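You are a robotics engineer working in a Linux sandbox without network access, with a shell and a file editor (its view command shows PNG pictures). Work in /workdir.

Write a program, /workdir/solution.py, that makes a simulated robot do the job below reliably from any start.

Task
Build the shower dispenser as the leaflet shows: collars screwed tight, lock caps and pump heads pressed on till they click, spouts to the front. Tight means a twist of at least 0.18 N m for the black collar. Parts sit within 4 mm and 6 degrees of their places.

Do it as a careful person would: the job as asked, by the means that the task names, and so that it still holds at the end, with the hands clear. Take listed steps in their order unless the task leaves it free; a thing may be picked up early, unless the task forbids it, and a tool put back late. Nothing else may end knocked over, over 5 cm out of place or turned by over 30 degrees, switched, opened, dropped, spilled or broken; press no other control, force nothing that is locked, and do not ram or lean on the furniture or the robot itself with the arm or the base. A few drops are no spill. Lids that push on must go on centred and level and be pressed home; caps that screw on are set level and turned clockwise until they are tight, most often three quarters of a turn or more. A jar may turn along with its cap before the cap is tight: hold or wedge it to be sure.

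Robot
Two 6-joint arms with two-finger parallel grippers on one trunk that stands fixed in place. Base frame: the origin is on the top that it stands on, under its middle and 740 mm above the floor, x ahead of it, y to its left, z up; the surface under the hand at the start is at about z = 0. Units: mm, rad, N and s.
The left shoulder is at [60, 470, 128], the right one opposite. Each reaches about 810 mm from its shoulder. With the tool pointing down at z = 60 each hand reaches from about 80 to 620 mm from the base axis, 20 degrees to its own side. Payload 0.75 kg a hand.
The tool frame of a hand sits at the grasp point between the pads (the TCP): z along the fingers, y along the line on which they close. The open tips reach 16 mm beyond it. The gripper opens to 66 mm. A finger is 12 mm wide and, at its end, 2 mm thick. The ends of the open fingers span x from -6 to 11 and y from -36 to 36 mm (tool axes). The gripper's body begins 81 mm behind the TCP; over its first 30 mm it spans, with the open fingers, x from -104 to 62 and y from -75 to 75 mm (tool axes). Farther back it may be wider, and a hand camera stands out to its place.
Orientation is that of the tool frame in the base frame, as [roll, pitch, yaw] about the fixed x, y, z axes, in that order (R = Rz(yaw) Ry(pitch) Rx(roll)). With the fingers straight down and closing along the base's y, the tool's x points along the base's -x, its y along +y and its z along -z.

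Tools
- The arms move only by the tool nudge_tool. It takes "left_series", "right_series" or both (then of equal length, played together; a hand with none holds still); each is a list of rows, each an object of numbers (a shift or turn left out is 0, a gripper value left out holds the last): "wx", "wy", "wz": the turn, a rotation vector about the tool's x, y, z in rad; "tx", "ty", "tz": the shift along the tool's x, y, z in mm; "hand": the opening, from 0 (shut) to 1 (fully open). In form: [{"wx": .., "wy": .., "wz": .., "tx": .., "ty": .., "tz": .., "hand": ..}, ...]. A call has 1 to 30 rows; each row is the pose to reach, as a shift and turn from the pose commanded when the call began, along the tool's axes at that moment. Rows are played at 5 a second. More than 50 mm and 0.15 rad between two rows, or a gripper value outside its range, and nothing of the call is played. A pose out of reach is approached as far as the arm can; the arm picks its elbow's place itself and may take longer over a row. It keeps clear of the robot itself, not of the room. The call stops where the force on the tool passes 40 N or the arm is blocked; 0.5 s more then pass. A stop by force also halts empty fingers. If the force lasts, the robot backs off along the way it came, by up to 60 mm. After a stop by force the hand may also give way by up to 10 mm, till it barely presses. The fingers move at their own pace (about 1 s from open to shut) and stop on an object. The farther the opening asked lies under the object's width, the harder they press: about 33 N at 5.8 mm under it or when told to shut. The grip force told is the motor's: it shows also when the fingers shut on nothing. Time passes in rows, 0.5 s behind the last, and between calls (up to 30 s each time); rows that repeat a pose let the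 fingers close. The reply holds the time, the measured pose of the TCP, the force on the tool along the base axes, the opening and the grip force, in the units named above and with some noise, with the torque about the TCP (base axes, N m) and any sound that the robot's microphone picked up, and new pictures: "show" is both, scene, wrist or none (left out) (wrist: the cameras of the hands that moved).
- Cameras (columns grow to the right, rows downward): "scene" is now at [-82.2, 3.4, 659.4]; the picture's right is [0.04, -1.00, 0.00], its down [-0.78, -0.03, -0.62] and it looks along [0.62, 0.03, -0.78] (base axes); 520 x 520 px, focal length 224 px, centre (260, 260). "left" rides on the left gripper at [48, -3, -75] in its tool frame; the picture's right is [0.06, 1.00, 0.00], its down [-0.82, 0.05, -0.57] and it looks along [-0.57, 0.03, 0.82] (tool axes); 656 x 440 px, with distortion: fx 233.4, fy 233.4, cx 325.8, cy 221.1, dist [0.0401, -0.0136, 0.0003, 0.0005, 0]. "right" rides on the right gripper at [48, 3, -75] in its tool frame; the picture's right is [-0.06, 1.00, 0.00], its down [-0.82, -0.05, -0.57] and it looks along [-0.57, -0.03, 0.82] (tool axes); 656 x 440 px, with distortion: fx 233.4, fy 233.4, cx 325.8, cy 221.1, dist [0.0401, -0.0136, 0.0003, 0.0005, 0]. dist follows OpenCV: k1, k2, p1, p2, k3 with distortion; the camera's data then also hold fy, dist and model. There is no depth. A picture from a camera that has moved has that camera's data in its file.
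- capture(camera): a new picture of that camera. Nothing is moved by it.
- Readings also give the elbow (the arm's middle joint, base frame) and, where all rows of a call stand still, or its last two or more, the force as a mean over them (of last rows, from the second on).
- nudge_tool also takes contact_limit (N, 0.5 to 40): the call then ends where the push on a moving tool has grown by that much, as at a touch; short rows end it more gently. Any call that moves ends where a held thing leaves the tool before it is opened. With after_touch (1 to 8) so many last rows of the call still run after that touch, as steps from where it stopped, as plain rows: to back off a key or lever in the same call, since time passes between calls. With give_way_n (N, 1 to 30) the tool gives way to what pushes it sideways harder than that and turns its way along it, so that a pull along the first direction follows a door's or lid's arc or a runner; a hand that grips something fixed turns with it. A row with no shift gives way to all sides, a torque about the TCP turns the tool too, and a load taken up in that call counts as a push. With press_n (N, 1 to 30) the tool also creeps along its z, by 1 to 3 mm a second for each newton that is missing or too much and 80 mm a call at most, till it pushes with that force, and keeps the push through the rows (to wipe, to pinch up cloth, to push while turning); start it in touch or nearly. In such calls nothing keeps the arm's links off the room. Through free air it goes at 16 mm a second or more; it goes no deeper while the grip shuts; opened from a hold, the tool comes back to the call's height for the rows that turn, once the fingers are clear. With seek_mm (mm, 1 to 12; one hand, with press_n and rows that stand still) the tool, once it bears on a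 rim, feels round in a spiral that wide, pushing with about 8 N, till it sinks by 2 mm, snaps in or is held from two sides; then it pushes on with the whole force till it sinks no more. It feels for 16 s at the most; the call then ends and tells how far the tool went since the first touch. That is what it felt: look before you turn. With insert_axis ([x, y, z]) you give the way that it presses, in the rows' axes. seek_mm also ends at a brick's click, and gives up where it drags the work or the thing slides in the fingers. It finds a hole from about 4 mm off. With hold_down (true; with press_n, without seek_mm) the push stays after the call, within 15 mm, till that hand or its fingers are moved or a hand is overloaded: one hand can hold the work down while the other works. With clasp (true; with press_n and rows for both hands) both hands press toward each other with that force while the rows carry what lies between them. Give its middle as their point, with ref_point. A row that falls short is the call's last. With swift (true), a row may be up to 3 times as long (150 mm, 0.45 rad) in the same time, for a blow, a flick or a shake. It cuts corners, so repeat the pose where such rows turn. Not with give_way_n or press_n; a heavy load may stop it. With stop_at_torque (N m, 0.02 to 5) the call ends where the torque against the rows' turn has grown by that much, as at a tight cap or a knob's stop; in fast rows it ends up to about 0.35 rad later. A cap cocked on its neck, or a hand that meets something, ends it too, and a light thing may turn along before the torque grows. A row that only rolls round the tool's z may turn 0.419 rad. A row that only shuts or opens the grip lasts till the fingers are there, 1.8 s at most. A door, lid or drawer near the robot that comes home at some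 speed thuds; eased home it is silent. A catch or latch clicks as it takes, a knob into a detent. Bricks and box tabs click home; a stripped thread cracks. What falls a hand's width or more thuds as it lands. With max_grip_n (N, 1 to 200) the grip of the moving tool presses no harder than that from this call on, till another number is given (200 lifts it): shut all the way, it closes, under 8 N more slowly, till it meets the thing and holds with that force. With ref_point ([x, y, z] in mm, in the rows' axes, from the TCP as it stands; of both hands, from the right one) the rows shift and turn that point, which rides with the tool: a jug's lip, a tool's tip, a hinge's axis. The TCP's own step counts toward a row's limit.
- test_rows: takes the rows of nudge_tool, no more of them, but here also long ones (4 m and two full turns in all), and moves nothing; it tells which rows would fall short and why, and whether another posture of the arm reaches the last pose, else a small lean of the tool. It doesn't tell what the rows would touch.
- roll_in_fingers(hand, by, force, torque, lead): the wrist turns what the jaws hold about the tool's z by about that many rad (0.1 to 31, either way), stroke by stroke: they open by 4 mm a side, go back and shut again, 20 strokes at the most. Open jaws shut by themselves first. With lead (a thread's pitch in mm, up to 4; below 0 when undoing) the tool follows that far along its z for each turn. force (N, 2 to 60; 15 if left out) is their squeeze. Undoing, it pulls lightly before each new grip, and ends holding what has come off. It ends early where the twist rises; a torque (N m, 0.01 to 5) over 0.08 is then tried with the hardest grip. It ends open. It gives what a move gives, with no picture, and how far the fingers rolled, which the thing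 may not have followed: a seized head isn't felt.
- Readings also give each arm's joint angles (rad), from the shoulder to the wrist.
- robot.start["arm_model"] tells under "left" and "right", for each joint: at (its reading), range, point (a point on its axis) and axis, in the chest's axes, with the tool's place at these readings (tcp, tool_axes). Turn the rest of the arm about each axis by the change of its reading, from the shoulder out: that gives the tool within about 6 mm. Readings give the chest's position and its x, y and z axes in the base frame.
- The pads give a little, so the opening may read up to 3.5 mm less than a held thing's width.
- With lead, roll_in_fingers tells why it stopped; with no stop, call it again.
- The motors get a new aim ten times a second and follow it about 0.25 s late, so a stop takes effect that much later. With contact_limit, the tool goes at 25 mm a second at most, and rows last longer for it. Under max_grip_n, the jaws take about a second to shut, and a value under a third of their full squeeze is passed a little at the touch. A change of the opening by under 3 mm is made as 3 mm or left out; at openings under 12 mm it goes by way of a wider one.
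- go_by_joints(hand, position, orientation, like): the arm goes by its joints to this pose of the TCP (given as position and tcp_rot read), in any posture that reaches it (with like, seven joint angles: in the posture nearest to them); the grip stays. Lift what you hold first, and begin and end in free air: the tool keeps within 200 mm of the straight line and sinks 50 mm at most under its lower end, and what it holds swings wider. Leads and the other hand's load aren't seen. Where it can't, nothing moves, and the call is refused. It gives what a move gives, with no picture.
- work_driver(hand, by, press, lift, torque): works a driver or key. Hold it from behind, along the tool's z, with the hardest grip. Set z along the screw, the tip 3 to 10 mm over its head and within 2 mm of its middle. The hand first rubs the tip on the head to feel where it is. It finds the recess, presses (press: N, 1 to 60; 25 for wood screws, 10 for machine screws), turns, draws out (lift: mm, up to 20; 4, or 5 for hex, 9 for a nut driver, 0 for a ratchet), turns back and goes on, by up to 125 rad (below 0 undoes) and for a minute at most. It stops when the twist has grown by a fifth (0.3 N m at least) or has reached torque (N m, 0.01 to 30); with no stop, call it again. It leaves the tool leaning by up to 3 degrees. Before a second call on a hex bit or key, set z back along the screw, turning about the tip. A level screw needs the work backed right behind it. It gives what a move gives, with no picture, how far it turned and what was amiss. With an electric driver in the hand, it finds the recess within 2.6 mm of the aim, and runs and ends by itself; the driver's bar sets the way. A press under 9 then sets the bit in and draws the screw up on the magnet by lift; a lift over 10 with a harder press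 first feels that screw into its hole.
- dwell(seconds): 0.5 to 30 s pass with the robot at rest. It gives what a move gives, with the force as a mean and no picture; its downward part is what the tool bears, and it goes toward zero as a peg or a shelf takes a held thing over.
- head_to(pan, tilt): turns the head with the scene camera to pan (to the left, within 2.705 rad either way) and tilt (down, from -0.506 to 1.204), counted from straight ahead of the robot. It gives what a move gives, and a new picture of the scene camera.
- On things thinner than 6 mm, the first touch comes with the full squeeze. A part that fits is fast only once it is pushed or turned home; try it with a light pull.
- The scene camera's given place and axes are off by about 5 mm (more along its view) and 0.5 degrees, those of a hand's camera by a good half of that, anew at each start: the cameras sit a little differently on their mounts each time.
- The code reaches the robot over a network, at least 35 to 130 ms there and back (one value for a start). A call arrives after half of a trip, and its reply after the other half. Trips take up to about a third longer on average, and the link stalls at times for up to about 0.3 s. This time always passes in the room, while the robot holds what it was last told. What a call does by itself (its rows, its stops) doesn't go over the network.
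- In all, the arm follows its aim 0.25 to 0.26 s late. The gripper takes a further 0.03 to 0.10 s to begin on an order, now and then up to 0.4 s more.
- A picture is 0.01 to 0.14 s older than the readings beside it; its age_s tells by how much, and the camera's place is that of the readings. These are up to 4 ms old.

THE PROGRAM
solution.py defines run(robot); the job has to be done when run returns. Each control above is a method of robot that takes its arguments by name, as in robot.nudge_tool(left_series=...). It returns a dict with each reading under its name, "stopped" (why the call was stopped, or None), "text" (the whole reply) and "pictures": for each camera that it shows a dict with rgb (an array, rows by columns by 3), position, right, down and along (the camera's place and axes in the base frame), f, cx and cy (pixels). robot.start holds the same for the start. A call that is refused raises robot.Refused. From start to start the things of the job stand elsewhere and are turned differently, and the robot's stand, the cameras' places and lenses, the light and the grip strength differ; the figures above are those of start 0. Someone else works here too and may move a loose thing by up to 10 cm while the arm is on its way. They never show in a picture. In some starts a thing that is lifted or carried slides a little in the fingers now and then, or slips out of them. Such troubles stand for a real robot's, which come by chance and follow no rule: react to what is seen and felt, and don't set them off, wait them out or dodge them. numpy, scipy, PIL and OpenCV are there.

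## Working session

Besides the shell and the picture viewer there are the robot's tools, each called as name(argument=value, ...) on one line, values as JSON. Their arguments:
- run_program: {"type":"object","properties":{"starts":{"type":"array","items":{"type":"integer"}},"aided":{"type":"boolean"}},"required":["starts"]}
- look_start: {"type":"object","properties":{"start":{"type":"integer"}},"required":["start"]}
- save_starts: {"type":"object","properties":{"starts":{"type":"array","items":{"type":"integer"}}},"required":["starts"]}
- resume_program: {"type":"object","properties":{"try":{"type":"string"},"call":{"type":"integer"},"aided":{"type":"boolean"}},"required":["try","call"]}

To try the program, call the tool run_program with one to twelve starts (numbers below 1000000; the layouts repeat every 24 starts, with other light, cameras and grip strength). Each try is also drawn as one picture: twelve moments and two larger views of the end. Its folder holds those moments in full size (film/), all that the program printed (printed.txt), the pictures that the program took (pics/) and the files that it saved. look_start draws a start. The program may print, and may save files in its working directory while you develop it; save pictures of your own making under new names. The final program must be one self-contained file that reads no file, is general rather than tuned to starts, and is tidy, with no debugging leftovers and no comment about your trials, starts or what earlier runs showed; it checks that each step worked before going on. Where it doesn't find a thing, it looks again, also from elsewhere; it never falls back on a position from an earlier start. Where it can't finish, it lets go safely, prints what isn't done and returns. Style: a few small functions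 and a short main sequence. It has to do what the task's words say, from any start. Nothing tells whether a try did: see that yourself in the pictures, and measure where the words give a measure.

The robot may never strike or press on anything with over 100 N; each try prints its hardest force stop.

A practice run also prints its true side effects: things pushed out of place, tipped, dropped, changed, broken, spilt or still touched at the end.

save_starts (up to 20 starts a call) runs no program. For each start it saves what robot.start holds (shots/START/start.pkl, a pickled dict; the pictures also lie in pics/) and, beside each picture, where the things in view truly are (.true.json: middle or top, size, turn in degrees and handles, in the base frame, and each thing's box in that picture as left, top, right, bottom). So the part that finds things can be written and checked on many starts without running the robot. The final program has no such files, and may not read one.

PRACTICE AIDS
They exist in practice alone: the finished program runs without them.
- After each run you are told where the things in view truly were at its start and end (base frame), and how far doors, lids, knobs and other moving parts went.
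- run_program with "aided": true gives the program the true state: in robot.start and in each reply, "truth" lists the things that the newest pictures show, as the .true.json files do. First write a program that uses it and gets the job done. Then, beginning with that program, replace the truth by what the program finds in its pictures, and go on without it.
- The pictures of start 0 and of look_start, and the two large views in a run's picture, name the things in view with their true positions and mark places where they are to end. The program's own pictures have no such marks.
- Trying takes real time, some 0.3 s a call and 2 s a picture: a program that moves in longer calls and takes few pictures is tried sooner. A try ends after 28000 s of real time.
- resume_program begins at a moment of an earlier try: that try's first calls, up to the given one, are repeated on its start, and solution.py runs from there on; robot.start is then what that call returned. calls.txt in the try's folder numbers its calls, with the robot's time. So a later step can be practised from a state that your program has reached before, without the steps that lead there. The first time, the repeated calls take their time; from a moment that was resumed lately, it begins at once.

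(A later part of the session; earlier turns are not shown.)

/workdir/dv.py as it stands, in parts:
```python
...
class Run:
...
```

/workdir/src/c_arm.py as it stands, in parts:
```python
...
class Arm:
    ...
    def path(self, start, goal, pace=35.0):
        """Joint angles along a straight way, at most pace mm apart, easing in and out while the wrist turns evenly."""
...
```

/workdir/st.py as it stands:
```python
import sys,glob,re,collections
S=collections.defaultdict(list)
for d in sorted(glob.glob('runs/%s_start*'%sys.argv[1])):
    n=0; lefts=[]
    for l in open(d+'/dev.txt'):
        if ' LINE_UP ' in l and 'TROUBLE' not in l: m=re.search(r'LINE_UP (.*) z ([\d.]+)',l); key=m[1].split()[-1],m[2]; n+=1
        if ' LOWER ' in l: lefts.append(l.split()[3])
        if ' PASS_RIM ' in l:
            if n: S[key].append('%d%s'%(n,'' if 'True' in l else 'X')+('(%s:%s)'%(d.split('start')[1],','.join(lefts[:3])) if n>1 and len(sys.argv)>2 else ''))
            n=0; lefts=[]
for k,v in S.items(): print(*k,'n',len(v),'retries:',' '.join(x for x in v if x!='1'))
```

run_program(starts=[48,52,62,63,69,51,58,64], aided=true)

```text
start 48: the program ran to its end; ended at 1928 s after 1056 calls; force stops 0; side effects: none; picture: runs/019_start48/film.png
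truly, at the start (base frame, mm): green dispenser bottle middle [473.0, 272.0, 53.0], turned -88.0 degrees; green name plate middle [319.0, 238.0, 22.0], turned -90.0 degrees; dip tube pump middle [434.0, -244.0, 71.0], turned -90.0 degrees; orange dispenser bottle middle [445.0, -16.0, 53.0], turned -125.0 degrees; orange name plate middle [319.0, 362.0, 22.0], turned -90.0 degrees; dip tube pump middle [434.0, -300.0, 71.0], turned -90.0 degrees; purple dispenser bottle middle [465.0, 151.0, 53.0], turned -81.0 degrees; purple name plate middle [319.0, 300.0, 22.0], turned -90.0 degrees; dip tube pump middle [434.0, -356.0, 71.0], turned -90.0 degrees; lock bar middle [239.0, 291.0, 16.0], turned -92.0 degrees; black collar middle [349.0, -251.0, 9.0], turned -113.0 degrees; pump head middle [147.0, -109.0, 11.0], turned -54.0 degrees; black collar middle [343.0, -326.0, 9.0], turned -87.0 degrees; pump head middle [162.0, -169.0, 11.0], turned -74.0 degrees; black collar middle [331.0, -413.0, 9.0], turned -141.0 degrees; pump head middle [127.0, -353.0, 11.0], turned -145.0 degrees
truly, at the end (base frame, mm): green dispenser bottle middle [335.0, 80.0, 59.0], turned -90.0 degrees; green name plate middle [300.0, 80.0, 24.0], turned -90.0 degrees; orange dispenser bottle middle [334.0, 0.0, 59.0], turned -90.0 degrees; orange name plate middle [300.0, 0.0, 24.0], turned -89.0 degrees; purple dispenser bottle middle [334.0, -80.0, 59.0], turned -92.0 degrees; purple name plate middle [300.0, -81.0, 24.0], turned -89.0 degrees; dip tube pump middle [334.0, -80.0, 82.0], turned -52.0 degrees; lock bar middle [334.0, 0.0, 91.0], turned -90.0 degrees; black collar middle [335.0, 80.0, 109.0], turned -93.0 degrees; pump head middle [323.0, 81.0, 146.0], turned -90.0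 degrees; black collar middle [334.0, 0.0, 109.0], turned -62.0 degrees; pump head middle [323.0, 0.0, 146.0], turned -91.0 degrees; black collar middle [334.0, -80.0, 109.0], turned -78.0 degrees; pump head middle [127.0, -353.0, 11.0], turned -145.0 degrees; red lock cap middle [334.0, 128.0, 104.0], turned -72.0 degrees; red lock cap middle [334.0, -128.0, 104.0], turned -38.0 degrees
GIVEUP no hand can get at the pump head

start 52: the program ran to its end; ended at 2696 s after 1480 calls; force stops 0; side effects: none; picture: runs/019_start52/film.png
truly, at the start (base frame, mm): green dispenser bottle middle [151.0, -8.0, 53.0], turned 54.0 degrees; green name plate middle [319.0, 88.0, 22.0], turned -90.0 degrees; dip tube pump middle [434.0, -394.0, 71.0], turned -90.0 degrees; orange dispenser bottle middle [455.0, -75.0, 53.0], turned -62.0 degrees; orange name plate middle [319.0, 212.0, 22.0], turned -90.0 degrees; dip tube pump middle [434.0, -450.0, 71.0], turned -90.0 degrees; purple dispenser bottle middle [390.0, 108.0, 53.0], turned -115.0 degrees; purple name plate middle [319.0, 150.0, 22.0], turned -90.0 degrees; dip tube pump middle [434.0, -506.0, 71.0], turned -90.0 degrees; lock bar middle [239.0, 140.0, 16.0], turned -90.0 degrees; black collar middle [361.0, -350.0, 9.0], turned -92.0 degrees; pump head middle [267.0, -402.0, 11.0], turned -90.0 degrees; black collar middle [339.0, -453.0, 9.0], turned -89.0 degrees; pump head middle [149.0, -369.0, 11.0], turned -124.0 degrees; black collar middle [311.0, -524.0, 9.0], turned -88.0 degrees; pump head middle [291.0, -459.0, 11.0], turned 0.0 degrees
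truly, at the end (base frame, mm): green dispenser bottle middle [335.0, -69.0, 59.0], turned 0.0 degrees; green name plate middle [300.0, -71.0, 24.0], turned -91.0 degrees; orange dispenser bottle middle [335.0, -149.0, 59.0], turned -90.0 degrees; orange name plate middle [299.0, -150.0, 24.0], turned -90.0 degrees; purple dispenser bottle middle [334.0, -230.0, 59.0], turned -91.0 degrees; purple name plate middle [299.0, -230.0, 24.0], turned -89.0 degrees; lock bar middle [334.0, -150.0, 91.0], turned -90.0 degrees; black collar middle [335.0, -69.0, 109.0], turned -90.0 degrees; pump head middle [323.0, -69.0, 147.0], turned -91.0 degrees; black collar middle [335.0, -149.0, 109.0], turned -38.0 degrees; pump head middle [323.0, -230.0, 148.0], turned -90.0 degrees; black collar middle [334.0, -230.0, 109.0], turned -7.0 degrees; pump head middle [324.0, -148.0, 148.0], turned -97.0 degrees; red lock cap middle [334.0, -22.0, 104.0], turned -37.0 degrees; red lock cap middle [334.0, -278.0, 104.0], turned 40.0 degrees

start 62: the program ran to its end; ended at 2086 s after 1175 calls; force stops 0; side effects: none; picture: runs/019_start62/film.png
truly, at the start (base frame, mm): green dispenser bottle middle [415.0, 217.0, 53.0], turned 91.0 degrees; green name plate middle [319.0, 88.0, 22.0], turned -90.0 degrees; dip tube pump middle [434.0, -394.0, 71.0], turned -90.0 degrees; orange dispenser bottle middle [545.0, 219.0, 53.0], turned -134.0 degrees; orange name plate middle [319.0, 212.0, 22.0], turned -90.0 degrees; dip tube pump middle [434.0, -450.0, 71.0], turned -90.0 degrees; purple dispenser bottle middle [491.0, -7.0, 53.0], turned -2.0 degrees; purple name plate middle [319.0, 150.0, 22.0], turned -90.0 degrees; dip tube pump middle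 [434.0, -506.0, 71.0], turned -90.0 degrees; lock bar middle [239.0, 140.0, 16.0], turned -90.0 degrees; black collar middle [344.0, -347.0, 9.0], turned 49.0 degrees; pump head middle [261.0, -349.0, 11.0], turned 106.0 degrees; black collar middle [330.0, -439.0, 9.0], turned -78.0 degrees; pump head middle [163.0, -384.0, 11.0], turned 20.0 degrees; black collar middle [334.0, -557.0, 9.0], turned -67.0 degrees; pump head middle [249.0, -417.0, 11.0], turned -98.0 degrees
truly, at the end (base frame, mm): green dispenser bottle middle [334.0, -70.0, 59.0], turned 90.0 degrees; green name plate middle [299.0, -71.0, 24.0], turned -90.0 degrees; orange dispenser bottle middle [334.0, -150.0, 59.0], turned 179.0 degrees; orange name plate middle [300.0, -150.0, 24.0], turned -90.0 degrees; purple dispenser bottle middle [335.0, -229.0, 59.0], turned 0.0 degrees; purple name plate middle [300.0, -231.0, 24.0], turned -89.0 degrees; dip tube pump middle [335.0, -229.0, 82.0], turned -34.0 degrees; lock bar middle [334.0, -150.0, 91.0], turned -90.0 degrees; black collar middle [334.0, -70.0, 109.0], turned 52.0 degrees; pump head middle [323.0, -71.0, 148.0], turned -88.0 degrees; black collar middle [334.0, -150.0, 109.0], turned -46.0 degrees; pump head middle [163.0, -384.0, 11.0], turned 20.0 degrees; black collar middle [335.0, -229.0, 109.0], turned -18.0 degrees; pump head middle [323.0, -150.0, 146.0], turned -91.0 degrees; red lock cap middle [334.0, -22.0, 104.0], turned -87.0 degrees; red lock cap middle [334.0, -278.0, 104.0], turned -128.0 degrees
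GIVEUP no hand can get at the pump head

start 63: the program ran to its end; ended at 1827 s after 1072 calls; force stops 0; side effects: none; picture: runs/019_start63/film.png
truly, at the start (base frame, mm): green dispenser bottle middle [480.0, 250.0, 53.0], turned 66.0 degrees; green name plate middle [319.0, 288.0, 22.0], turned -90.0 degrees; dip tube pump middle [434.0, -194.0, 71.0], turned -90.0 degrees; orange dispenser bottle middle [397.0, 512.0, 53.0], turned 76.0 degrees; orange name plate middle [319.0, 412.0, 22.0], turned -90.0 degrees; dip tube pump middle [434.0, -250.0, 71.0], turned -90.0 degrees; purple dispenser bottle middle [415.0, 391.0, 53.0], turned 162.0 degrees; purple name plate middle [319.0, 350.0, 22.0], turned -90.0 degrees; dip tube pump middle [434.0, -306.0, 71.0], turned -90.0 degrees; lock bar middle [239.0, 340.0, 16.0], turned -90.0 degrees; black collar middle [319.0, -193.0, 9.0], turned -108.0 degrees; pump head middle [137.0, -103.0, 11.0], turned -119.0 degrees; black collar middle [454.0, -129.0, 9.0], turned -87.0 degrees; pump head middle [351.0, -289.0, 11.0], turned -116.0 degrees; black collar middle [188.0, -242.0, 9.0], turned -10.0 degrees; pump head middle [155.0, -330.0, 11.0], turned -123.0 degrees
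truly, at the end (base frame, mm): green dispenser bottle middle [333.0, 129.0, 59.0], turned 0.0 degrees; green name plate middle [300.0, 129.0, 24.0], turned -90.0 degrees; dip tube pump middle [334.0, 130.0, 82.0], turned -33.0 degrees; orange dispenser bottle middle [334.0, 51.0, 59.0], turned -1.0 degrees; orange name plate middle [300.0, 49.0, 24.0], turned -90.0 degrees; dip tube pump middle [334.0, 50.0, 82.0], turned -61.0 degrees; purple dispenser bottle middle [334.0, -30.0, 59.0], turned 90.0 degrees; purple name plate middle [300.0, -30.0, 24.0], turned -90.0 degrees; dip tube pump middle [334.0, -30.0, 82.0], turned -99.0 degrees; lock bar middle [333.0, 50.0, 91.0], turned -90.0 degrees; black collar middle [334.0, 51.0, 109.0], turned -124.0 degrees; pump head middle [323.0, 130.0, 146.0], turned -88.0 degrees; black collar middle [333.0, 129.0, 109.0], turned 35.0 degrees; pump head middle [323.0, 51.0, 146.0], turned -97.0 degrees; black collar middle [334.0, -30.0, 109.0], turned -22.0 degrees; pump head middle [323.0, -30.0, 146.0], turned -91.0 degrees

start 69: the program ran to its end; ended at 3220 s after 1811 calls; force stops 0; side effects: none; picture: runs/019_start69/film.png
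truly, at the start (base frame, mm): green dispenser bottle middle [240.0, 58.0, 53.0], turned 84.0 degrees; green name plate middle [319.0, 288.0, 22.0], turned -90.0 degrees; dip tube pump middle [434.0, -194.0, 71.0], turned -90.0 degrees; orange dispenser bottle middle [389.0, 245.0, 53.0], turned 6.0 degrees; orange name plate middle [319.0, 412.0, 22.0], turned -90.0 degrees; dip tube pump middle [434.0, -250.0, 71.0], turned -90.0 degrees; purple dispenser bottle middle [479.0, 396.0, 53.0], turned 146.0 degrees; purple name plate middle [319.0, 350.0, 22.0], turned -90.0 degrees; dip tube pump middle [434.0, -306.0, 71.0], turned -90.0 degrees; lock bar middle [239.0, 340.0, 16.0], turned -90.0 degrees; black collar middle [323.0, -207.0, 9.0], turned -97.0 degrees; pump head middle [186.0, -99.0, 11.0], turned -71.0 degrees; black collar middle [349.0, -262.0, 9.0], turned -99.0 degrees; pump head middle [244.0, -224.0, 11.0], turned -122.0 degrees; black collar middle [314.0, -334.0, 9.0], turned -117.0 degrees; pump head middle [136.0, -317.0, 11.0], turned 88.0 degrees
truly, at the end (base frame, mm): green dispenser bottle middle [334.0, 129.0, 59.0], turned 90.0 degrees; green name plate middle [300.0, 130.0, 24.0], turned -90.0 degrees; orange dispenser bottle middle [333.0, 51.0, 59.0], turned 0.0 degrees; orange name plate middle [300.0, 51.0, 24.0], turned -90.0 degrees; purple dispenser bottle middle [333.0, -30.0, 59.0], turned 90.0 degrees; purple name plate middle [299.0, -30.0, 24.0], turned -90.0 degrees; dip tube pump middle [334.0, -29.0, 82.0], turned -99.0 degrees; lock bar middle [333.0, 50.0, 91.0], turned -90.0 degrees; black collar middle [334.0, 129.0, 109.0], turned -60.0 degrees; pump head middle [323.0, 130.0, 147.0], turned -89.0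 degrees; black collar middle [333.0, 51.0, 109.0], turned -81.0 degrees; pump head middle [323.0, 51.0, 147.0], turned -92.0 degrees; black collar middle [333.0, -30.0, 109.0], turned -94.0 degrees; pump head middle [190.0, 1.0, 11.0], turned -85.0 degrees; red lock cap middle [334.0, 178.0, 104.0], turned -81.0 degrees; red lock cap middle [334.0, -78.0, 104.0], turned 40.0 degrees
GIVEUP the pump head does not go into its place

start 51: the program ran to its end; ended at 2104 s after 1182 calls; force stops 0; side effects: none; picture: runs/019_start51/film.png
truly, at the start (base frame, mm): green dispenser bottle middle [417.0, 379.0, 53.0], turned 19.0 degrees; green name plate middle [319.0, 288.0, 22.0], turned -90.0 degrees; dip tube pump middle [434.0, -194.0, 71.0], turned -90.0 degrees; orange dispenser bottle middle [443.0, 114.0, 53.0], turned -132.0 degrees; orange name plate middle [319.0, 412.0, 22.0], turned -90.0 degrees; dip tube pump middle [434.0, -250.0, 71.0], turned -90.0 degrees; purple dispenser bottle middle [398.0, 485.0, 53.0], turned 142.0 degrees; purple name plate middle [319.0, 350.0, 22.0], turned -90.0 degrees; dip tube pump middle [434.0, -306.0, 71.0], turned -90.0 degrees; lock bar middle [239.0, 340.0, 16.0], turned -90.0 degrees; black collar middle [486.0, -153.0, 9.0], turned 4.0 degrees; pump head middle [151.0, -83.0, 11.0], turned -85.0 degrees; black collar middle [324.0, -189.0, 9.0], turned -96.0 degrees; pump head middle [213.0, -199.0, 11.0], turned -127.0 degrees; black collar middle [340.0, -308.0, 9.0], turned -119.0 degrees; pump head middle [148.0, -314.0, 11.0], turned -78.0 degrees
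truly, at the end (base frame, mm): green dispenser bottle middle [334.0, 129.0, 59.0], turned 0.0 degrees; green name plate middle [300.0, 130.0, 24.0], turned -90.0 degrees; orange dispenser bottle middle [334.0, 51.0, 59.0], turned -90.0 degrees; orange name plate middle [300.0, 49.0, 24.0], turned -90.0 degrees; purple dispenser bottle middle [334.0, -29.0, 59.0], turned 90.0 degrees; purple name plate middle [300.0, -31.0, 24.0], turned -89.0 degrees; lock bar middle [333.0, 51.0, 91.0], turned -90.0 degrees; black collar middle [334.0, 51.0, 109.0], turned -83.0 degrees; pump head middle [322.0, 130.0, 146.0], turned -89.0 degrees; black collar middle [334.0, 129.0, 109.0], turned -129.0 degrees; pump head middle [323.0, 50.0, 147.0], turned -91.0 degrees; black collar middle [334.0, -29.0, 109.0], turned -101.0 degrees; pump head middle [323.0, -29.0, 146.0], turned -91.0 degrees; red lock cap middle [334.0, 178.0, 104.0], turned -146.0 degrees; red lock cap middle [334.0, -78.0, 104.0], turned 28.0 degrees

start 58: the program ran to its end; ended at 2092 s after 1181 calls; force stops 0; side effects: none; picture: runs/019_start58/film.png
truly, at the start (base frame, mm): green dispenser bottle middle [480.0, 370.0, 53.0], turned 90.0 degrees; green name plate middle [319.0, 138.0, 22.0], turned -90.0 degrees; dip tube pump middle [434.0, -344.0, 71.0], turned -90.0 degrees; orange dispenser bottle middle [188.0, -11.0, 53.0], turned 91.0 degrees; orange name plate middle [319.0, 262.0, 22.0], turned -90.0 degrees; dip tube pump middle [434.0, -400.0, 71.0], turned -90.0 degrees; purple dispenser bottle middle [438.0, 273.0, 53.0], turned 22.0 degrees; purple name plate middle [319.0, 200.0, 22.0], turned -90.0 degrees; dip tube pump middle [434.0, -456.0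, 71.0], turned -90.0 degrees; lock bar middle [239.0, 190.0, 16.0], turned -90.0 degrees; black collar middle [320.0, -359.0, 9.0], turned -58.0 degrees; pump head middle [124.0, -246.0, 11.0], turned -93.0 degrees; black collar middle [377.0, -365.0, 9.0], turned -96.0 degrees; pump head middle [330.0, -289.0, 11.0], turned -101.0 degrees; black collar middle [341.0, -440.0, 9.0], turned -117.0 degrees; pump head middle [210.0, -404.0, 11.0], turned -75.0 degrees
truly, at the end (base frame, mm): green dispenser bottle middle [334.0, -20.0, 59.0], turned 0.0 degrees; green name plate middle [299.0, -20.0, 24.0], turned -90.0 degrees; dip tube pump middle [333.0, -21.0, 82.0], turned -77.0 degrees; orange dispenser bottle middle [334.0, -101.0, 59.0], turned 90.0 degrees; orange name plate middle [300.0, -99.0, 24.0], turned -90.0 degrees; dip tube pump middle [334.0, -101.0, 82.0], turned -51.0 degrees; purple dispenser bottle middle [334.0, -179.0, 59.0], turned 0.0 degrees; purple name plate middle [299.0, -180.0, 24.0], turned -90.0 degrees; dip tube pump middle [334.0, -180.0, 82.0], turned -15.0 degrees; lock bar middle [333.0, -100.0, 91.0], turned -90.0 degrees; black collar middle [334.0, -20.0, 109.0], turned -42.0 degrees; pump head middle [323.0, -101.0, 147.0], turned -90.0 degrees; black collar middle [334.0, -101.0, 109.0], turned -48.0 degrees; pump head middle [322.0, -21.0, 147.0], turned -90.0 degrees; black collar middle [334.0, -179.0, 109.0], turned -79.0 degrees; pump head middle [323.0, -179.0, 146.0], turned -91.0 degrees

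start 64: the program ran to its end; ended at 2498 s after 1403 calls; force stops 0; side effects: none; picture: runs/019_start64/film.png
truly, at the start (base frame, mm): green dispenser bottle middle [441.0, 231.0, 53.0], turned 79.0 degrees; green name plate middle [319.0, 188.0, 22.0], turned -90.0 degrees; dip tube pump middle [434.0, -294.0, 71.0], turned -90.0 degrees; orange dispenser bottle middle [211.0, -27.0, 53.0], turned 95.0 degrees; orange name plate middle [319.0, 312.0, 22.0], turned -90.0 degrees; dip tube pump middle [434.0, -350.0, 71.0], turned -90.0 degrees; purple dispenser bottle middle [504.0, 367.0, 53.0], turned 166.0 degrees; purple name plate middle [319.0, 250.0, 22.0], turned -90.0 degrees; dip tube pump middle [434.0, -406.0, 71.0], turned -90.0 degrees; lock bar middle [239.0, 240.0, 16.0], turned -90.0 degrees; black collar middle [314.0, -281.0, 9.0], turned -96.0 degrees; pump head middle [132.0, -251.0, 11.0], turned -43.0 degrees; black collar middle [368.0, -348.0, 9.0], turned -86.0 degrees; pump head middle [131.0, -352.0, 11.0], turned -91.0 degrees; black collar middle [355.0, -420.0, 9.0], turned -113.0 degrees; pump head middle [197.0, -368.0, 11.0], turned -65.0 degrees
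truly, at the end (base frame, mm): green dispenser bottle middle [333.0, 29.0, 59.0], turned 90.0 degrees; green name plate middle [300.0, 29.0, 24.0], turned -90.0 degrees; dip tube pump middle [334.0, 30.0, 82.0], turned -60.0 degrees; orange dispenser bottle middle [333.0, -51.0, 59.0], turned 90.0 degrees; orange name plate middle [300.0, -50.0, 24.0], turned -90.0 degrees; dip tube pump middle [334.0, -50.0, 82.0], turned -46.0 degrees; purple dispenser bottle middle [333.0, -129.0, 59.0], turned 90.0 degrees; purple name plate middle [300.0, -130.0, 24.0], turned -90.0 degrees; dip tube pump middle [334.0, -130.0, 82.0], turned -46.0 degrees; lock bar middle [333.0, -50.0, 91.0], turned -90.0 degrees; black collar middle [333.0, 29.0, 109.0], turned -79.0 degrees; pump head middle [323.0, 30.0, 147.0], turned -91.0 degrees; black collar middle [333.0, -51.0, 109.0], turned -56.0 degrees; pump head middle [323.0, -130.0, 146.0], turned -91.0 degrees; black collar middle [333.0, -129.0, 109.0], turned -83.0 degrees; pump head middle [323.0, -51.0, 146.0], turned -89.0 degrees
```

```bash
cd /workdir && cat lg && for s in 48 62; do echo == $s; ./lg 019_start$s "TROUBLE|STOP|REACH|pop|thud|GIVEUP|Trace|LOCATE pump head|TAKE pump head|TAKE TROUBLE" 0 99999 30 200; done
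```

```text
#!/bin/bash
# lg RUN PATTERN [from] [to] [maxlines] [width]
grep -v -E "KEY|TEXT \['stops" runs/$1/dev.txt | grep -E "$2" | sed -e 's/np.float64//g' -e "s/, 'stops so far.*//" | awk -v a=${3:-0} -v b=${4:-99999} '{n=substr($1,2)+0; if(n>=a&&n<=b)print}' | cut -c1-${6:-170} | head -${5:-40}
== 48
[852 1496] LOCATE pump head (157.2 -109.1 -0.0 | 0.0 0.0 36.0) [(364, 0.53), (365, 0.49), (366, 0.43), (367, 0.54)]
[854 1502] LOCATE pump head (157.2 -109.5 -0.0 | 0.0 0.0 36.0) [(371, 0.5), (372, 0.54), (373, 0.55), (374, 0.64)]
[866 1522] TAKE pump head left tilt 12 cost 3.4 w 19.9
[905 1603] LOCATE pump head (173.1 -169.1 -0.2 | 0.0 0.0 16.5) [(404, 0.45), (405, 0.71), (406, 0.7)]
[913 1616] TAKE pump head right tilt 12 cost 1.4 w 19.2
[979 1712] LOCATE pump head (134.5 -368.0 0.0 | 0.0 0.0 -55.5) [(451, 0.41), (452, 0.58), (453, 0.54), (454, 0.59)]
[999 0] TAKE TROUBLE no hand can get at the pump head
[999 0] MOVE_PART TROUBLE no hand can get at the pump head
[1005 1764] LOCATE pump head (45.7 -15.4 -0.0 | 0.0 0.0 160.5) [(456, 0.53), (457, 0.45), (458, 0.47), (459, 0.53)]
[1005 1764] TAKE TROUBLE no hand can get at the pump head
[1005 1764] MOVE_PART TROUBLE no hand can get at the pump head
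[1012 0] TAKE TROUBLE no hand can get at the pump head
[1012 0] MOVE_PART TROUBLE no hand can get at the pump head
[1013 1832] TAKE TROUBLE no hand can get at the pump head
[1013 1832] MOVE_PART TROUBLE no hand can get at the pump head
[1020 1871] LOCATE pump head (133.8 -368.0 -0.1 | 0.0 0.0 -57.0) [(463, 0.57), (464, 0.67), (465, 0.56), (466, 0.62)]
[1040 0] TAKE TROUBLE no hand can get at the pump head
[1040 0] MOVE_PART TROUBLE no hand can get at the pump head
[1055 0] TAKE TROUBLE no hand can get at the pump head
[1055 0] MOVE_PART TROUBLE no hand can get at the pump head
[1056 1928] GIVEUP no hand can get at the pump head
== 62
[957 1627] LOCATE pump head (148.6 -366.1 0.0 | 0.0 0.0 109.5) [(394, 0.76), (395, 0.61), (396, 0.63), (397, 0.76)]
[969 0] TAKE TROUBLE no hand can get at the pump head
[969 0] MOVE_PART TROUBLE no hand can get at the pump head
[975 1670] LOCATE pump head (240.9 -346.7 -0.1 | 0.0 0.0 -160.5) [(403, 0.43), (404, 0.59), (405, 0.59), (406, 0.51)]
[983 1683] TAKE pump head right tilt 0 cost 2.4 w 19.8
[1021 1749] LOCATE pump head (248.6 -413.4 -0.0 | 0.0 0.0 -7.5) [(428, 0.6), (429, 0.6), (430, 0.61), (431, 0.48)]
[1032 1765] TAKE pump head right tilt 0 cost 0.4 w 19.4
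[1064 1822] LOCATE TROUBLE the pump head is not where it was seen
[1066 1826] LOCATE pump head (386.7 627.7 0.0 | 0.0 0.0 0.0) [(456, 0.51), (457, 0.47), (458, 0.46)]
[1069 1833] LOCATE pump head (438.8 707.9 -0.0 | 0.0 0.0 45.0) [(459, 0.42), (460, 0.42), (461, 0.44)]
[1071 1839] LOCATE pump head (484.6 769.2 -0.0 | 0.0 0.0 42.0) [(462, 0.42)]
[1073 1844] LOCATE TROUBLE the pump head is not where it was seen
[1075 1849] LOCATE TROUBLE the pump head is not where it was seen
[1078 1856] LOCATE pump head (494.6 761.1 -0.0 | 0.0 0.0 -91.5) [(464, 0.41), (465, 0.41), (466, 0.42)]
[1081 1866] LOCATE TROUBLE the pump head is not where it was seen
[1083 1871] LOCATE TROUBLE the pump head is not where it was seen
[1086 1879] LOCATE pump head (594.0 883.4 -0.0 | 0.0 0.0 87.0) [(470, 0.47), (471, 0.52), (472, 0.67), (473, 0.47)]
[1087 1884] TAKE TROUBLE no hand can get at the pump head
[1087 1884] MOVE_PART TROUBLE no hand can get at the pump head
[1098 1909] LOCATE pump head (148.4 -365.0 -0.0 | 0.0 0.0 109.5) [(475, 0.74), (476, 0.74), (477, 0.72)]
[1114 0] TAKE TROUBLE no hand can get at the pump head
[1114 0] MOVE_PART TROUBLE no hand can get at the pump head
[1120 1953] LOCATE pump head (360.7 617.0 0.0 | 0.0 0.0 6.0) [(479, 0.58)]
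[1122 1959] LOCATE pump head (430.7 704.0 -0.0 | 0.0 0.0 -147.0) [(480, 0.48), (481, 0.42), (482, 0.52)]
[1124 1965] LOCATE TROUBLE the pump head is not where it was seen
[1126 1970] LOCATE TROUBLE the pump head is not where it was seen
[1129 1978] LOCATE TROUBLE the pump head is not where it was seen
[1131 1983] LOCATE TROUBLE the pump head is not where it was seen
[1131 1983] TAKE TROUBLE the pump head is not where it was seen
[1131 1983] MOVE_PART TROUBLE the pump head is not where it was seen
```

```bash
cd /workdir && for s in 52 63 69; do echo == $s; ./lg 019_start$s "TROUBLE|STOP|REACH|pop|thud|GIVEUP|Trace|INSPECT pump head|TAKE pump head|TAKE TROUBLE|SET_DOWN" 0 99999 36 150; done; python3 st.py 019
```

```text
== 52
[198 424] SET_DOWN 
[260 547] SET_DOWN 
[1008 1835] TAKE pump head right tilt 0 cost 0.4 w 19.4
[1080 1972] INSPECT pump head (1.5 80.9 137.3 | 0.3 -0.2 -0.7)
[1102 0] TAKE TROUBLE no hand can get at the pump head
[1102 0] MOVE_PART TROUBLE no hand can get at the pump head
[1116 2026] TAKE pump head right tilt 12 cost 1.7 w 19.4
[1131 2054] HEARD pop
[1238 2265] PUT TROUBLE the pump head does not go into its place
[1238 2265] MOVE_PART TROUBLE the pump head does not go into its place
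[1254 2294] SET_DOWN 
[1265 2313] TAKE pump head right tilt 12 cost 2.1 w 19.6
[1368 2530] INSPECT pump head (1.4 1.8 136.4 | 0.2 -0.1 -2.6)
[1368 2530] TAKE TROUBLE no hand can get at the pump head
[1368 2530] MOVE_PART TROUBLE no hand can get at the pump head
[1426 2604] TAKE pump head right-relay-long tilt 12 cost 0.4 w 41.2
[1440 2627] SET_DOWN 
[1452 2648] TAKE pump head right tilt 0 cost 0.7 w 19.4
[1479 2690] INSPECT pump head (1.0 -80.0 136.2 | 0.2 -0.1 1.1)
== 63
[894 1591] TAKE pump head left tilt 12 cost 1.2 w 19.4
[922 1632] INSPECT pump head (-1.1 81.1 136.4 | 0.1 -0.2 0.2)
[938 1665] TAKE pump head right tilt 24 cost 4.3 w 19.4
[968 1710] INSPECT pump head (-1.1 -0.4 136.9 | -0.3 -0.7 -4.1)
[1020 1741] TAKE pump head right-relay-long tilt 0 cost 0.0 w 41.0
[1032 1760] SET_DOWN 
[1042 1778] TAKE pump head right tilt 0 cost 1.4 w 19.4
[1071 1820] INSPECT pump head (0.4 -79.7 136.0 | -0.0 -0.5 0.8)
== 69
[899 1560] TAKE pump head left tilt 12 cost 3.5 w 19.5
[946 1636] INSPECT pump head (0.0 79.3 136.8 | -0.2 -0.2 0.6)
[961 1670] TAKE pump head right tilt 24 cost 5.3 w 19.5
[1004 1744] INSPECT pump head (0.7 0.9 136.2 | -0.1 0.0 -0.9)
[1038 1775] TAKE pump head right-relay tilt 12 cost 3.1 w 19.5
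[1056 1806] SET_DOWN 
[1067 1830] TAKE pump head right tilt 12 cost 1.7 w 19.5
[1171 2036] PUT TROUBLE the pump head does not go into its place
[1171 2036] MOVE_PART TROUBLE the pump head does not go into its place
[1193 2068] SET_DOWN 
[1204 2100] TAKE pump head left tilt 12 cost 3.4 w 19.5
[1329 2330] PUT TROUBLE the pump head does not go into its place
[1329 2330] MOVE_PART TROUBLE the pump head does not go into its place
[1347 2358] SET_DOWN 
[1360 2395] TAKE pump head right tilt 12 cost 3.7 w 19.5
[1478 2617] PUT TROUBLE the pump head does not go into its place
[1478 2617] MOVE_PART TROUBLE the pump head does not go into its place
[1492 2640] SET_DOWN 
[1503 2664] TAKE pump head right tilt 12 cost 3.8 w 19.5
[1629 2895] PUT TROUBLE the pump head does not go into its place
[1629 2895] MOVE_PART TROUBLE the pump head does not go into its place
[1646 2922] SET_DOWN 
[1657 2941] TAKE pump head right tilt 12 cost 4.7 w 19.5
[1795 3188] PUT TROUBLE the pump head does not go into its place
[1795 3188] MOVE_PART TROUBLE the pump head does not go into its place
[1809 3210] SET_DOWN 
[1809 3210] GIVEUP the pump head does not go into its place
bottle 31.8 n 24 retries: 2 2
plate 31.8 n 24 retries: 2 2 2 2 2 2 2
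plate 21.6 n 24 retries: 2 2 2 2 2
bar 28.8 n 8 retries: 2
cap 14.5 n 16 retries: 2 3 2 2 2
pump 96.5 n 24 retries: 
pump 37.5 n 24 retries: 
collar 43.3 n 25 retries: 2
collar 19.5 n 25 retries: 4 2 2 2 6 3 3 2 2 3 9X 2 3
head 13.3 n 29 retries: 3 3 2 10X 5 2 6 10X 11 3 4 4 10 2 2 2 2 3 4 10X 7 5 3 3 11X 11X 11X 11X 11X
```

```bash
cd /workdir && cat t68.py; ./lg 019_start69 "LOWER|PRESS|LINE_UP|HEARD|fit.*(in_hand|seat)" 1067 1171 70 170
```

```text
from dv import *
import re
for run in sorted(glob.glob('runs/%s_*'%sys.argv[1])):
    R=Run(os.path.basename(run)); head=False; k=0
    for l in open(run+'/dev.txt'):
        if not l.startswith('['): continue
        n=int(l[1:].split()[0])
        if ' TAKE ' in l and 'TROUBLE' not in l: head='pump head' in l; tk=l.split('head ')[-1].split(' cost')[0]; k=0
        if head and ' LOWER ' in l and k<2:
            k+=1; T=R.D['calls'][n-1][2].get('truth',[]); P=[t['centre'] for t in T if 'collar' in t['name']]; Hs=[t for t in T if 'head' in t['name'] and 148<t['centre'][2]<165]
            s=''
            if Hs and P:
                h=np.array(Hs[0]['centre']); p=min(P,key=lambda p:norm(h[:2]-p[:2])); s='true %s %d'%((h-p+(11,0,-37.5)).tolist(),Hs[0]['yaw'])
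            print('\n',run.split('start')[1],n,tk,l.split('LOWER ')[1].split(' rim')[0],re.search(r'off \((\S+ \S+)',l).group(1),s,end=' ')
        if head and ' PRESS ' in l and k<3: print('|',l.split('PRESS ')[1][0],re.search(r'off \((\S+ \S+)',l).group(1),l.split(') ')[-1].strip(),end='')
[1067 1830]    fit 495 in_hand<take 1067_right [ 0.46 -0.01 -0.01 -0.    0.16 -0.05] m 0.54 n 125 f 1.00
[1067 1830]    fit 496 in_hand<take 1067_right [ 0.31  0.01 -0.04  0.    0.97 -0.04] m 0.56 n 126 f 1.00
[1069 1836]    fit 497 in_hand<place 1069_right [-1.07 -0.09 -0.01  0.01  0.31  0.88] m 0.63 n 130 f 1.00
[1069 1836]    fit 498 in_hand<place 1069_right [-1.34 -0.07  0.08 -0.    1.41  0.95] m 0.67 n 136 f 1.00
[1069 1836]    fit 500 seat<place 1069_right [ 0.74  0.02 -0.01  0.    0.    0.  ] m 0.61 n 75 f 1.00
[1072 1840]    fit 501 in_hand<place 1072_right [-0.02  0.02  0.01  0.    0.09  0.16] m 0.64 n 128 f 1.00
[1072 1840]    fit 502 in_hand<place 1072_right [-0.24  0.02  0.12 -0.    0.95  0.15] m 0.61 n 135 f 1.00
[1072 1840]    fit 504 seat<place 1072_right [-0.25 -0.09  0.02  0.    0.   -0.  ] m 0.68 n 72 f 1.00
[1076 1845] LINE_UP pump head z 13.3 bias [ 1.04 -3.86  0.  ] miss (-0.0 -0.5 1.2 | -0.2 0.1 -0.1)
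[1078 1849] LOWER 5.9 rim 8.8 floor -2.0 r 0 off (-0.5 -0.8 5.9 | 0.7 -0.2 -0.2) F [1.6, 2.4, 3.6]
[1080 1851]    fit 505 in_hand<place 1080_right [-0.03 -0.05  0.    0.    0.2  -0.06] m 0.63 n 129 f 1.00
[1080 1851]    fit 506 in_hand<place 1080_right [-0.24 -0.03  0.09 -0.    0.92 -0.07] m 0.65 n 134 f 1.00
[1080 1851]    fit 508 seat<place 1080_right [ 0.47 -0.35 -0.   -0.    0.    0.  ] m 0.60 n 68 f 1.00
[1085 1857]    fit 509 in_hand<place 1085_right [-0.   -0.02  0.01 -0.    0.22 -0.18] m 0.60 n 129 f 1.00
[1085 1857]    fit 510 in_hand<place 1085_right [-0.23  0.04  0.12 -0.    1.15 -0.04] m 0.63 n 134 f 1.00
[1085 1857]    fit 512 seat<place 1085_right [ 0.19  0.15  0.   -0.    0.   -0.  ] m 0.63 n 75 f 1.00
[1086 1858] LINE_UP pump head z 13.3 bias [ 1.98  0.49 -2.88] miss (-0.2 -0.5 -1.1 | -0.3 0.1 0.2)
[1087 1860] LOWER 12.4 rim 8.8 floor -2.0 r 0 off (0.6 0.7 12.4 | -0.2 -0.1 0.2) F [0.8, 2.2, 12.2]
[1089 1862]    fit 513 in_hand<place 1089_right [ 0.04 -0.03  0.02 -0.    0.05 -0.15] m 0.57 n 128 f 1.00
[1089 1862]    fit 514 in_hand<place 1089_right [-0.07 -0.    0.09 -0.01  0.36 -0.09] m 0.56 n 129 f 1.00
[1089 1862]    fit 516 seat<place 1089_right [ 0.21  0.13  0.   -0.    0.   -0.  ] m 0.57 n 80 f 1.00
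[1094 1868]    fit 517 in_hand<place 1094_right [-0.01  0.01  0.01 -0.    0.03  0.13] m 0.61 n 128 f 1.00
[1094 1868]    fit 518 in_hand<place 1094_right [-0.17  0.02  0.1  -0.    0.51  0.12] m 0.64 n 131 f 1.00
[1094 1868]    fit 520 seat<place 1094_right [ 0.08  0.2  -0.   -0.    0.    0.  ] m 0.61 n 74 f 1.00
[1096 1870]    fit 521 in_hand<place 1096_right [-0.05 -0.03  0.01  0.    0.03  0.04] m 0.63 n 129 f 1.00
[1096 1870]    fit 522 in_hand<place 1096_right [-0.22 -0.    0.11 -0.    0.68  0.08] m 0.64 n 133 f 1.00
[1096 1870]    fit 524 seat<place 1096_right [-0.24 -0.02  0.   -0.    0.    0.  ] m 0.64 n 70 f 1.00
[1097 1872] LINE_UP pump head z 13.3 bias [-0.5  -0.12  0.7 ] miss (-0.2 -0.2 0.3 | 0.1 0.3 -0.1)
[1100 1888] LOWER 8.7 rim 8.8 floor -2.0 r 2.5 off (2.4 0.4 8.7 | -0.4 0.4 -0.2) F [-1.4, -4.8, 3.7]
[1102 1890]    fit 525 in_hand<place 1102_right [-0.07 -0.02  0.    0.01  0.23 -0.16] m 0.64 n 129 f 1.00
[1102 1890]    fit 526 in_hand<place 1102_right [-0.29  0.03  0.06  0.01  1.1   0.  ] m 0.69 n 134 f 1.00
[1102 1890]    fit 528 seat<place 1102_right [-0.11 -0.23 -0.01  0.    0.    0.  ] m 0.59 n 75 f 1.00
[1104 1893]    fit 529 in_hand<place 1104_right [ 0.04 -0.03  0.02 -0.01  0.05 -0.  ] m 0.57 n 129 f 1.00
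[1104 1893]    fit 530 in_hand<place 1104_right [-0.25  0.    0.13 -0.01  1.14  0.11] m 0.62 n 134 f 1.00
[1104 1893]    fit 532 seat<place 1104_right [-0.02 -0.08 -0.01 -0.    0.    0.  ] m 0.55 n 73 f 1.00
[1104 1893] LINE_UP pump head z 13.3 bias [-0.48 -0.11  0.7 ] miss (-0.0 -0.0 1.1 | 0.2 0.1 -0.0)
[1107 1909] LOWER 7.7 rim 8.8 floor -2.0 r 4 off (2.1 0.4 7.7 | -0.5 0.2 -0.1) F [0.8, 1.8, 10.9]
[1109 1911]    fit 533 in_hand<place 1109_right [ 0.02 -0.    0.02 -0.   -0.09 -0.01] m 0.60 n 129 f 1.00
[1109 1911]    fit 534 in_hand<place 1109_right [ 0.1  -0.03  0.09 -0.   -0.55 -0.09] m 0.60 n 130 f 1.00
[1109 1911]    fit 536 seat<place 1109_right [-0.1   0.04 -0.   -0.    0.   -0.  ] m 0.53 n 81 f 1.00
[1113 1916]    fit 537 in_hand<place 1113_right [-0.08  0.04  0.    0.    0.22  0.11] m 0.63 n 130 f 1.00
[1113 1916]    fit 538 in_hand<place 1113_right [-0.31  0.06  0.08 -0.    1.05  0.2 ] m 0.67 n 134 f 1.00
[1113 1916]    fit 540 seat<place 1113_right [-0.05  0.2  -0.01  0.    0.   -0.  ] m 0.68 n 68 f 1.00
[1117 1921] LINE_UP pump head z 13.3 bias [-1.48 -0.33  0.7 ] miss (-0.5 -0.3 3.0 | 0.1 -0.3 -0.2)
[1118 1923] LOWER 8.5 rim 8.8 floor -2.0 r 0 off (0.2 0.7 8.5 | -0.8 0.1 -0.2) F [-5.9, -10.6, 2.2]
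[1120 1925]    fit 541 in_hand<place 1120_right [-0.03  0.01  0.01  0.    0.13 -0.06] m 0.65 n 132 f 1.00
[1120 1925]    fit 542 in_hand<place 1120_right [-0.25  0.02  0.08 -0.    0.89  0.01] m 0.69 n 134 f 1.00
[1120 1925]    fit 544 seat<place 1120_right [ 0.05 -0.    0.   -0.    0.   -0.  ] m 0.61 n 72 f 1.00
[1125 1931]    fit 545 in_hand<place 1125_right [-0.03  0.02  0.01  0.    0.15  0.1 ] m 0.63 n 132 f 1.00
[1125 1931]    fit 546 in_hand<place 1125_right [-0.27  0.03  0.09 -0.01  0.94  0.18] m 0.65 n 134 f 1.00
[1125 1931]    fit 548 seat<place 1125_right [ 0.32  0.09  0.   -0.    0.   -0.  ] m 0.58 n 73 f 1.00
[1126 1932] LINE_UP pump head z 13.3 bias [0.49 0.11 0.7 ] miss (-0.2 -0.5 1.2 | 0.1 0.1 0.1)
[1129 1948] LOWER 8.1 rim 8.8 floor -2.0 r 2.5 off (2.3 0.4 8.1 | -0.5 0.2 -0.1) F [2.2, 2.0, 9.3]
[1131 1950]    fit 549 in_hand<place 1131_right [ 0.02 -0.02  0.02 -0.   -0.03 -0.16] m 0.59 n 132 f 1.00
[1131 1950]    fit 550 in_hand<place 1131_right [-0.02 -0.02  0.12 -0.    0.01 -0.15] m 0.59 n 133 f 1.00
[1131 1950]    fit 552 seat<place 1131_right [-0.51  0.32 -0.01  0.    0.   -0.  ] m 0.54 n 85 f 1.00
[1136 1956]    fit 553 in_hand<place 1136_right [-0.05  0.03  0.01  0.    0.14  0.19] m 0.55 n 132 f 1.00
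[1136 1956]    fit 554 in_hand<place 1136_right [-0.32  0.06  0.07 -0.    0.99  0.3 ] m 0.59 n 137 f 1.00
[1136 1956]    fit 556 seat<place 1136_right [-0.58  0.32 -0.01  0.    0.    0.  ] m 0.60 n 70 f 1.00
[1137 1958] LINE_UP pump head z 13.3 bias [-0.29 -1.09  0.7 ] miss (-0.4 0.0 0.6 | 0.1 0.1 -0.3)
[1140 1974] LOWER 7.8 rim 8.8 floor -2.0 r 2.5 off (3.2 0.4 7.8 | -0.5 0.1 -0.5) F [2.2, 1.4, 9.5]
[1142 1976]    fit 557 in_hand<place 1142_right [ 0.11 -0.03  0.02 -0.   -0.08 -0.1 ] m 0.58 n 130 f 1.00
[1142 1976]    fit 558 in_hand<place 1142_right [ 0.13 -0.05  0.09 -0.   -0.33 -0.16] m 0.59 n 132 f 1.00
[1142 1976]    fit 560 seat<place 1142_right [-0.08  0.16 -0.02  0.    0.    0.  ] m 0.66 n 83 f 1.00
[1145 1979]    fit 561 in_hand<place 1145_right [-0.06  0.    0.    0.    0.18 -0.04] m 0.63 n 132 f 1.00
[1145 1979]    fit 562 in_hand<place 1145_right [-0.36  0.04  0.08 -0.    1.15  0.02] m 0.65 n 134 f 1.00
[1145 1979]    fit 564 seat<place 1145_right [ 0.03  0.03 -0.    0.    0.   -0.  ] m 0.64 n 74 f 1.00
[1145 1979] LINE_UP pump head z 13.3 bias [-0.7   0.87  0.7 ] miss (-0.1 -0.4 -0.0 | -0.0 0.0 -0.0)
[1146 1982] LOWER 8.0 rim 8.8 floor -2.0 r 0 off (0.5 0.1 8.0 | -0.5 0.3 -0.1) F [-4.8, -10.6, 0.7]
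[1148 1984]    fit 565 in_hand<place 1148_right [-0.05 -0.01  0.   -0.    0.11  0.01] m 0.60 n 132 f 1.00
```

```bash
cd /workdir && cat > t80.py <<'EOF'
from dv import *
import re
for run in sorted(glob.glob('runs/%s*'%sys.argv[1])):
    R=Run(os.path.basename(run)); head=False; k=0
    def true(n):
        T=R.D['calls'][n-1][2].get('truth',[]); P=[t['centre'] for t in T if 'collar' in t['name']]; Hs=[t for t in T if 'head' in t['name'] and 140<t['centre'][2]<175]
        if not Hs or not P: return '?'
        a=R.D['calls'][n-1][2]; tcp=np.array(a[side+'_position'])
        H=min(Hs,key=lambda t:norm(np.array(t['centre'][:2])-tcp[:2]))
        h=np.array(H['centre'],float); y=np.radians(H['yaw']+90); h[:2]+=11.3*np.array([np.cos(y),np.sin(y)]); p=min(P,key=lambda p:norm(h[:2]-p[:2]))
        return '%.0f,%.0f,%.0f'%tuple(h-p-(0,0,37.5))
    for l in open(run+'/dev.txt'):
        if not l.startswith('['): continue
        n=int(l[1:].split()[0])
        if ' TAKE ' in l and 'TROUBLE' not in l:
            head='pump head' in l and 'relay' not in l; tk=l.split('head ')[-1].split(' cost')[0]; k=0; side='left' if 'left' in l else 'right'
            if head: print('\n',run.split('start')[1],n,tk,end=': ')
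        if head and ' LINE_UP ' in l: lu=true(n)
        if head and ' LOWER ' in l and 'rim 8.8' in l:
            k+=1
            if k<=int(sys.argv[2]): print('[%s>%s h%s r%s]'%(lu,true(n),l.split('LOWER ')[1].split(' rim')[0],l.split(' r ')[1].split()[0]),end=' ')
        if head and ' PRESS ' in l and k<=int(sys.argv[2]): print('P'+l.split('PRESS ')[1][0],end=' ')
EOF
python3 t80.py 019 5
```

```text
 48 866 left tilt 12: [0,-5,16>0,-4,10 h6.5 r0] [1,0,14>1,-1,8 h9.0 r0] [1,0,14>0,0,6 h6.0 r2.5] PT 
 48 913 right tilt 12: [1,-4,14>2,-4,8 h9.0 r0] [1,-1,12>1,-0,8 h9.3 r0] [0,-1,14>-1,-0,6 h5.8 r2.5] PT 
 51 876 left tilt 0: [-2,-3,12>-2,-4,8 h9.2 r0] [0,0,12>-1,1,4 h4.8 r0] PT 
 51 916 left tilt 35: [-3,-2,12>-3,-3,8 h9.2 r0] [-3,2,14>-3,1,8 h8.8 r0] [-3,2,12>-1,-2,8 h8.7 r2.5] [-2,3,12>0,1,6 h5.8 r4] PF [6,-0,10>5,-0,8 h11.7 r0] 
 51 1085 right tilt 24: [3,-3,12>3,-2,8 h9.2 r0] [1,-0,14>1,-0,8 h7.2 r0] [2,1,14>1,2,8 h10.2 r2.5] [0,-0,12>0,0,6 h6.9 r4] PT 
 51 1152 right tilt 0: [0,-4,12>0,-3,8 h8.9 r0] [-1,-0,14>-1,-0,4 h5.6 r0] PT 
 52 1008 right tilt 0: [1,-2,16>1,-2,8 h7.9 r0] [1,1,12>1,1,8 h9.5 r0] [1,1,12>1,1,10 h9.3 r2.5] [1,0,14>2,1,10 h8.4 r4] [-1,1,14>-1,2,10 h8.8 r0] 
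 52 1116 right tilt 12: [-2,-0,14>1,-0,0 h-0.2 r0] [2,2,8>3,2,10 h14.7 r0] [2,3,12>3,3,8 h8.4 r2.5] [1,3,16>-1,5,10 h8.1 r4] [-1,4,14>0,5,10 h7.7 r0] 
 52 1265 right tilt 12: [1,-2,14>0,1,6 h4.5 r0] [1,3,10>1,2,10 h12.3 r0] [0,3,14>2,3,10 h9.2 r2.5] [0,2,14>3,2,10 h7.6 r4] [-3,2,14>-1,3,12 h9.3 r0] 
 52 1452 right tilt 0: [0,-4,12>1,-3,8 h9.2 r0] [-1,-1,14>1,-1,2 h0.3 r0] PT 
 58 930 right tilt 35: [-1,-4,14>-1,-3,10 h9.8 r0] [-4,0,14>-3,0,10 h8.6 r0] [-4,-1,14>-2,2,10 h8.5 r2.5] [-3,-2,16>0,0,4 h3.0 r4] PT 
 58 999 right tilt 0: [-1,-5,12>-1,-4,8 h9.0 r0] [-2,-2,14>-2,-1,8 h8.4 r0] [-2,-2,14>-2,-1,8 h8.6 r2.5] [-2,-2,14>0,0,4 h4.6 r4] PT 
 58 1071 right tilt 0: [-2,-5,12>-2,-5,8 h8.7 r0] [-3,-1,14>-3,-0,8 h9.0 r0] [-4,-1,14>-4,-1,8 h8.7 r2.5] [-3,-1,14>-4,-0,8 h8.7 r4] [-4,-1,12>-4,-0,8 h9.1 r0] 
 62 983 right tilt 0: [0,4,12>1,4,10 h10.5 r0] [-1,-1,18>1,-1,6 h5.3 r0] PT 
 62 1032 right tilt 0: [2,-4,10>2,-4,8 h10.8 r0] [0,-0,12>0,-0,-0 h0.7 r0] PT 
 63 894 left tilt 12: [1,-4,10>1,-4,8 h11.7 r0] [0,1,14>0,1,2 h3.2 r0] PT 
 63 938 right tilt 24: [0,-5,14>1,-4,8 h7.8 r0] [0,-1,16>0,-1,6 h6.5 r0] PT 
 63 1042 right tilt 0: [2,-4,12>2,-3,8 h10.1 r0] [1,-0,12>0,-0,6 h6.1 r0] PT 
 64 1034 right tilt 24: [-2,-5,14>-1,-4,10 h9.6 r0] [-4,-2,14>-3,-2,10 h9.1 r0] [-4,-2,14>-2,-1,10 h8.9 r2.5] [-4,-2,14>0,0,6 h4.6 r4] PT 
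 64 1103 right tilt 0: [-1,-5,12>-2,-5,8 h7.8 r0] [-2,-1,14>-2,0,8 h8.3 r0] [-2,-1,14>-3,0,8 h8.4 r2.5] [-1,-1,12>-1,0,6 h7.4 r4] [-2,-1,12>-2,0,6 h7.6 r0] 
 64 1245 right tilt 0: [-4,-5,14>-4,-4,8 h8.1 r0] [-3,-1,12>0,0,6 h7.0 r0] [-1,-1,10>0,0,6 h7.8 r2.5] [-1,-1,10>0,0,4 h7.0 r4] [0,-3,8>-1,-2,8 h11.7 r0] 
 64 1357 right tilt 12: [0,-3,12>1,-3,8 h9.7 r0] [-2,-0,14>-2,-0,8 h7.7 r0] [-2,-0,14>-2,2,8 h8.5 r2.5] [-2,-0,14>0,-1,-0 h0.5 r4] PT 
 69 899 left tilt 12: [-2,-3,14>-2,-4,8 h9.0 r0] [1,1,12>1,1,8 h8.6 r0] [0,1,12>0,0,4 h3.9 r2.5] PT 
 69 961 right tilt 24: [3,-2,14>2,-1,8 h9.4 r0] [2,1,16>2,3,8 h8.9 r0] [0,1,14>0,1,6 h5.6 r2.5] PT 
 69 1067 right tilt 12: [0,-0,14>0,-0,6 h5.9 r0] [1,3,8>1,3,8 h12.4 r0] [-2,3,14>2,4,8 h8.7 r2.5] [-1,3,16>1,3,8 h7.7 r4] [-2,3,16>-2,4,8 h8.5 r0] 
 69 1204 left tilt 12: [-3,0,12>-3,1,10 h9.0 r0] [-2,5,10>-2,5,10 h8.7 r0] [-2,4,12>-1,4,8 h8.8 r2.5] [-2,5,14>1,3,10 h8.9 r4] [-2,5,14>-2,4,8 h8.6 r0] 
 69 1360 right tilt 12: [1,7,12>1,9,8 h8.4 r0] [-1,4,12>0,4,8 h8.6 r0] [0,3,14>0,5,8 h8.1 r2.5] [-1,4,16>3,5,8 h8.6 r4] [1,3,14>1,3,10 h9.3 r0] 
 69 1503 right tilt 12: [-3,1,14>-2,0,8 h9.1 r0] [-1,4,14>-1,4,8 h8.6 r0] [-1,4,14>0,4,8 h8.9 r2.5] [-1,4,14>0,4,8 h9.1 r4] [-1,4,14>-2,5,8 h8.7 r0] 
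 69 1657 right tilt 12: [-1,0,12>0,0,6 h6.1 r0] [1,3,10>1,4,8 h12.1 r0] [-2,4,14>0,4,8 h8.5 r2.5] [-2,3,14>1,5,8 h8.6 r4] [-2,3,14>-2,4,8 h8.9 r0] 
```

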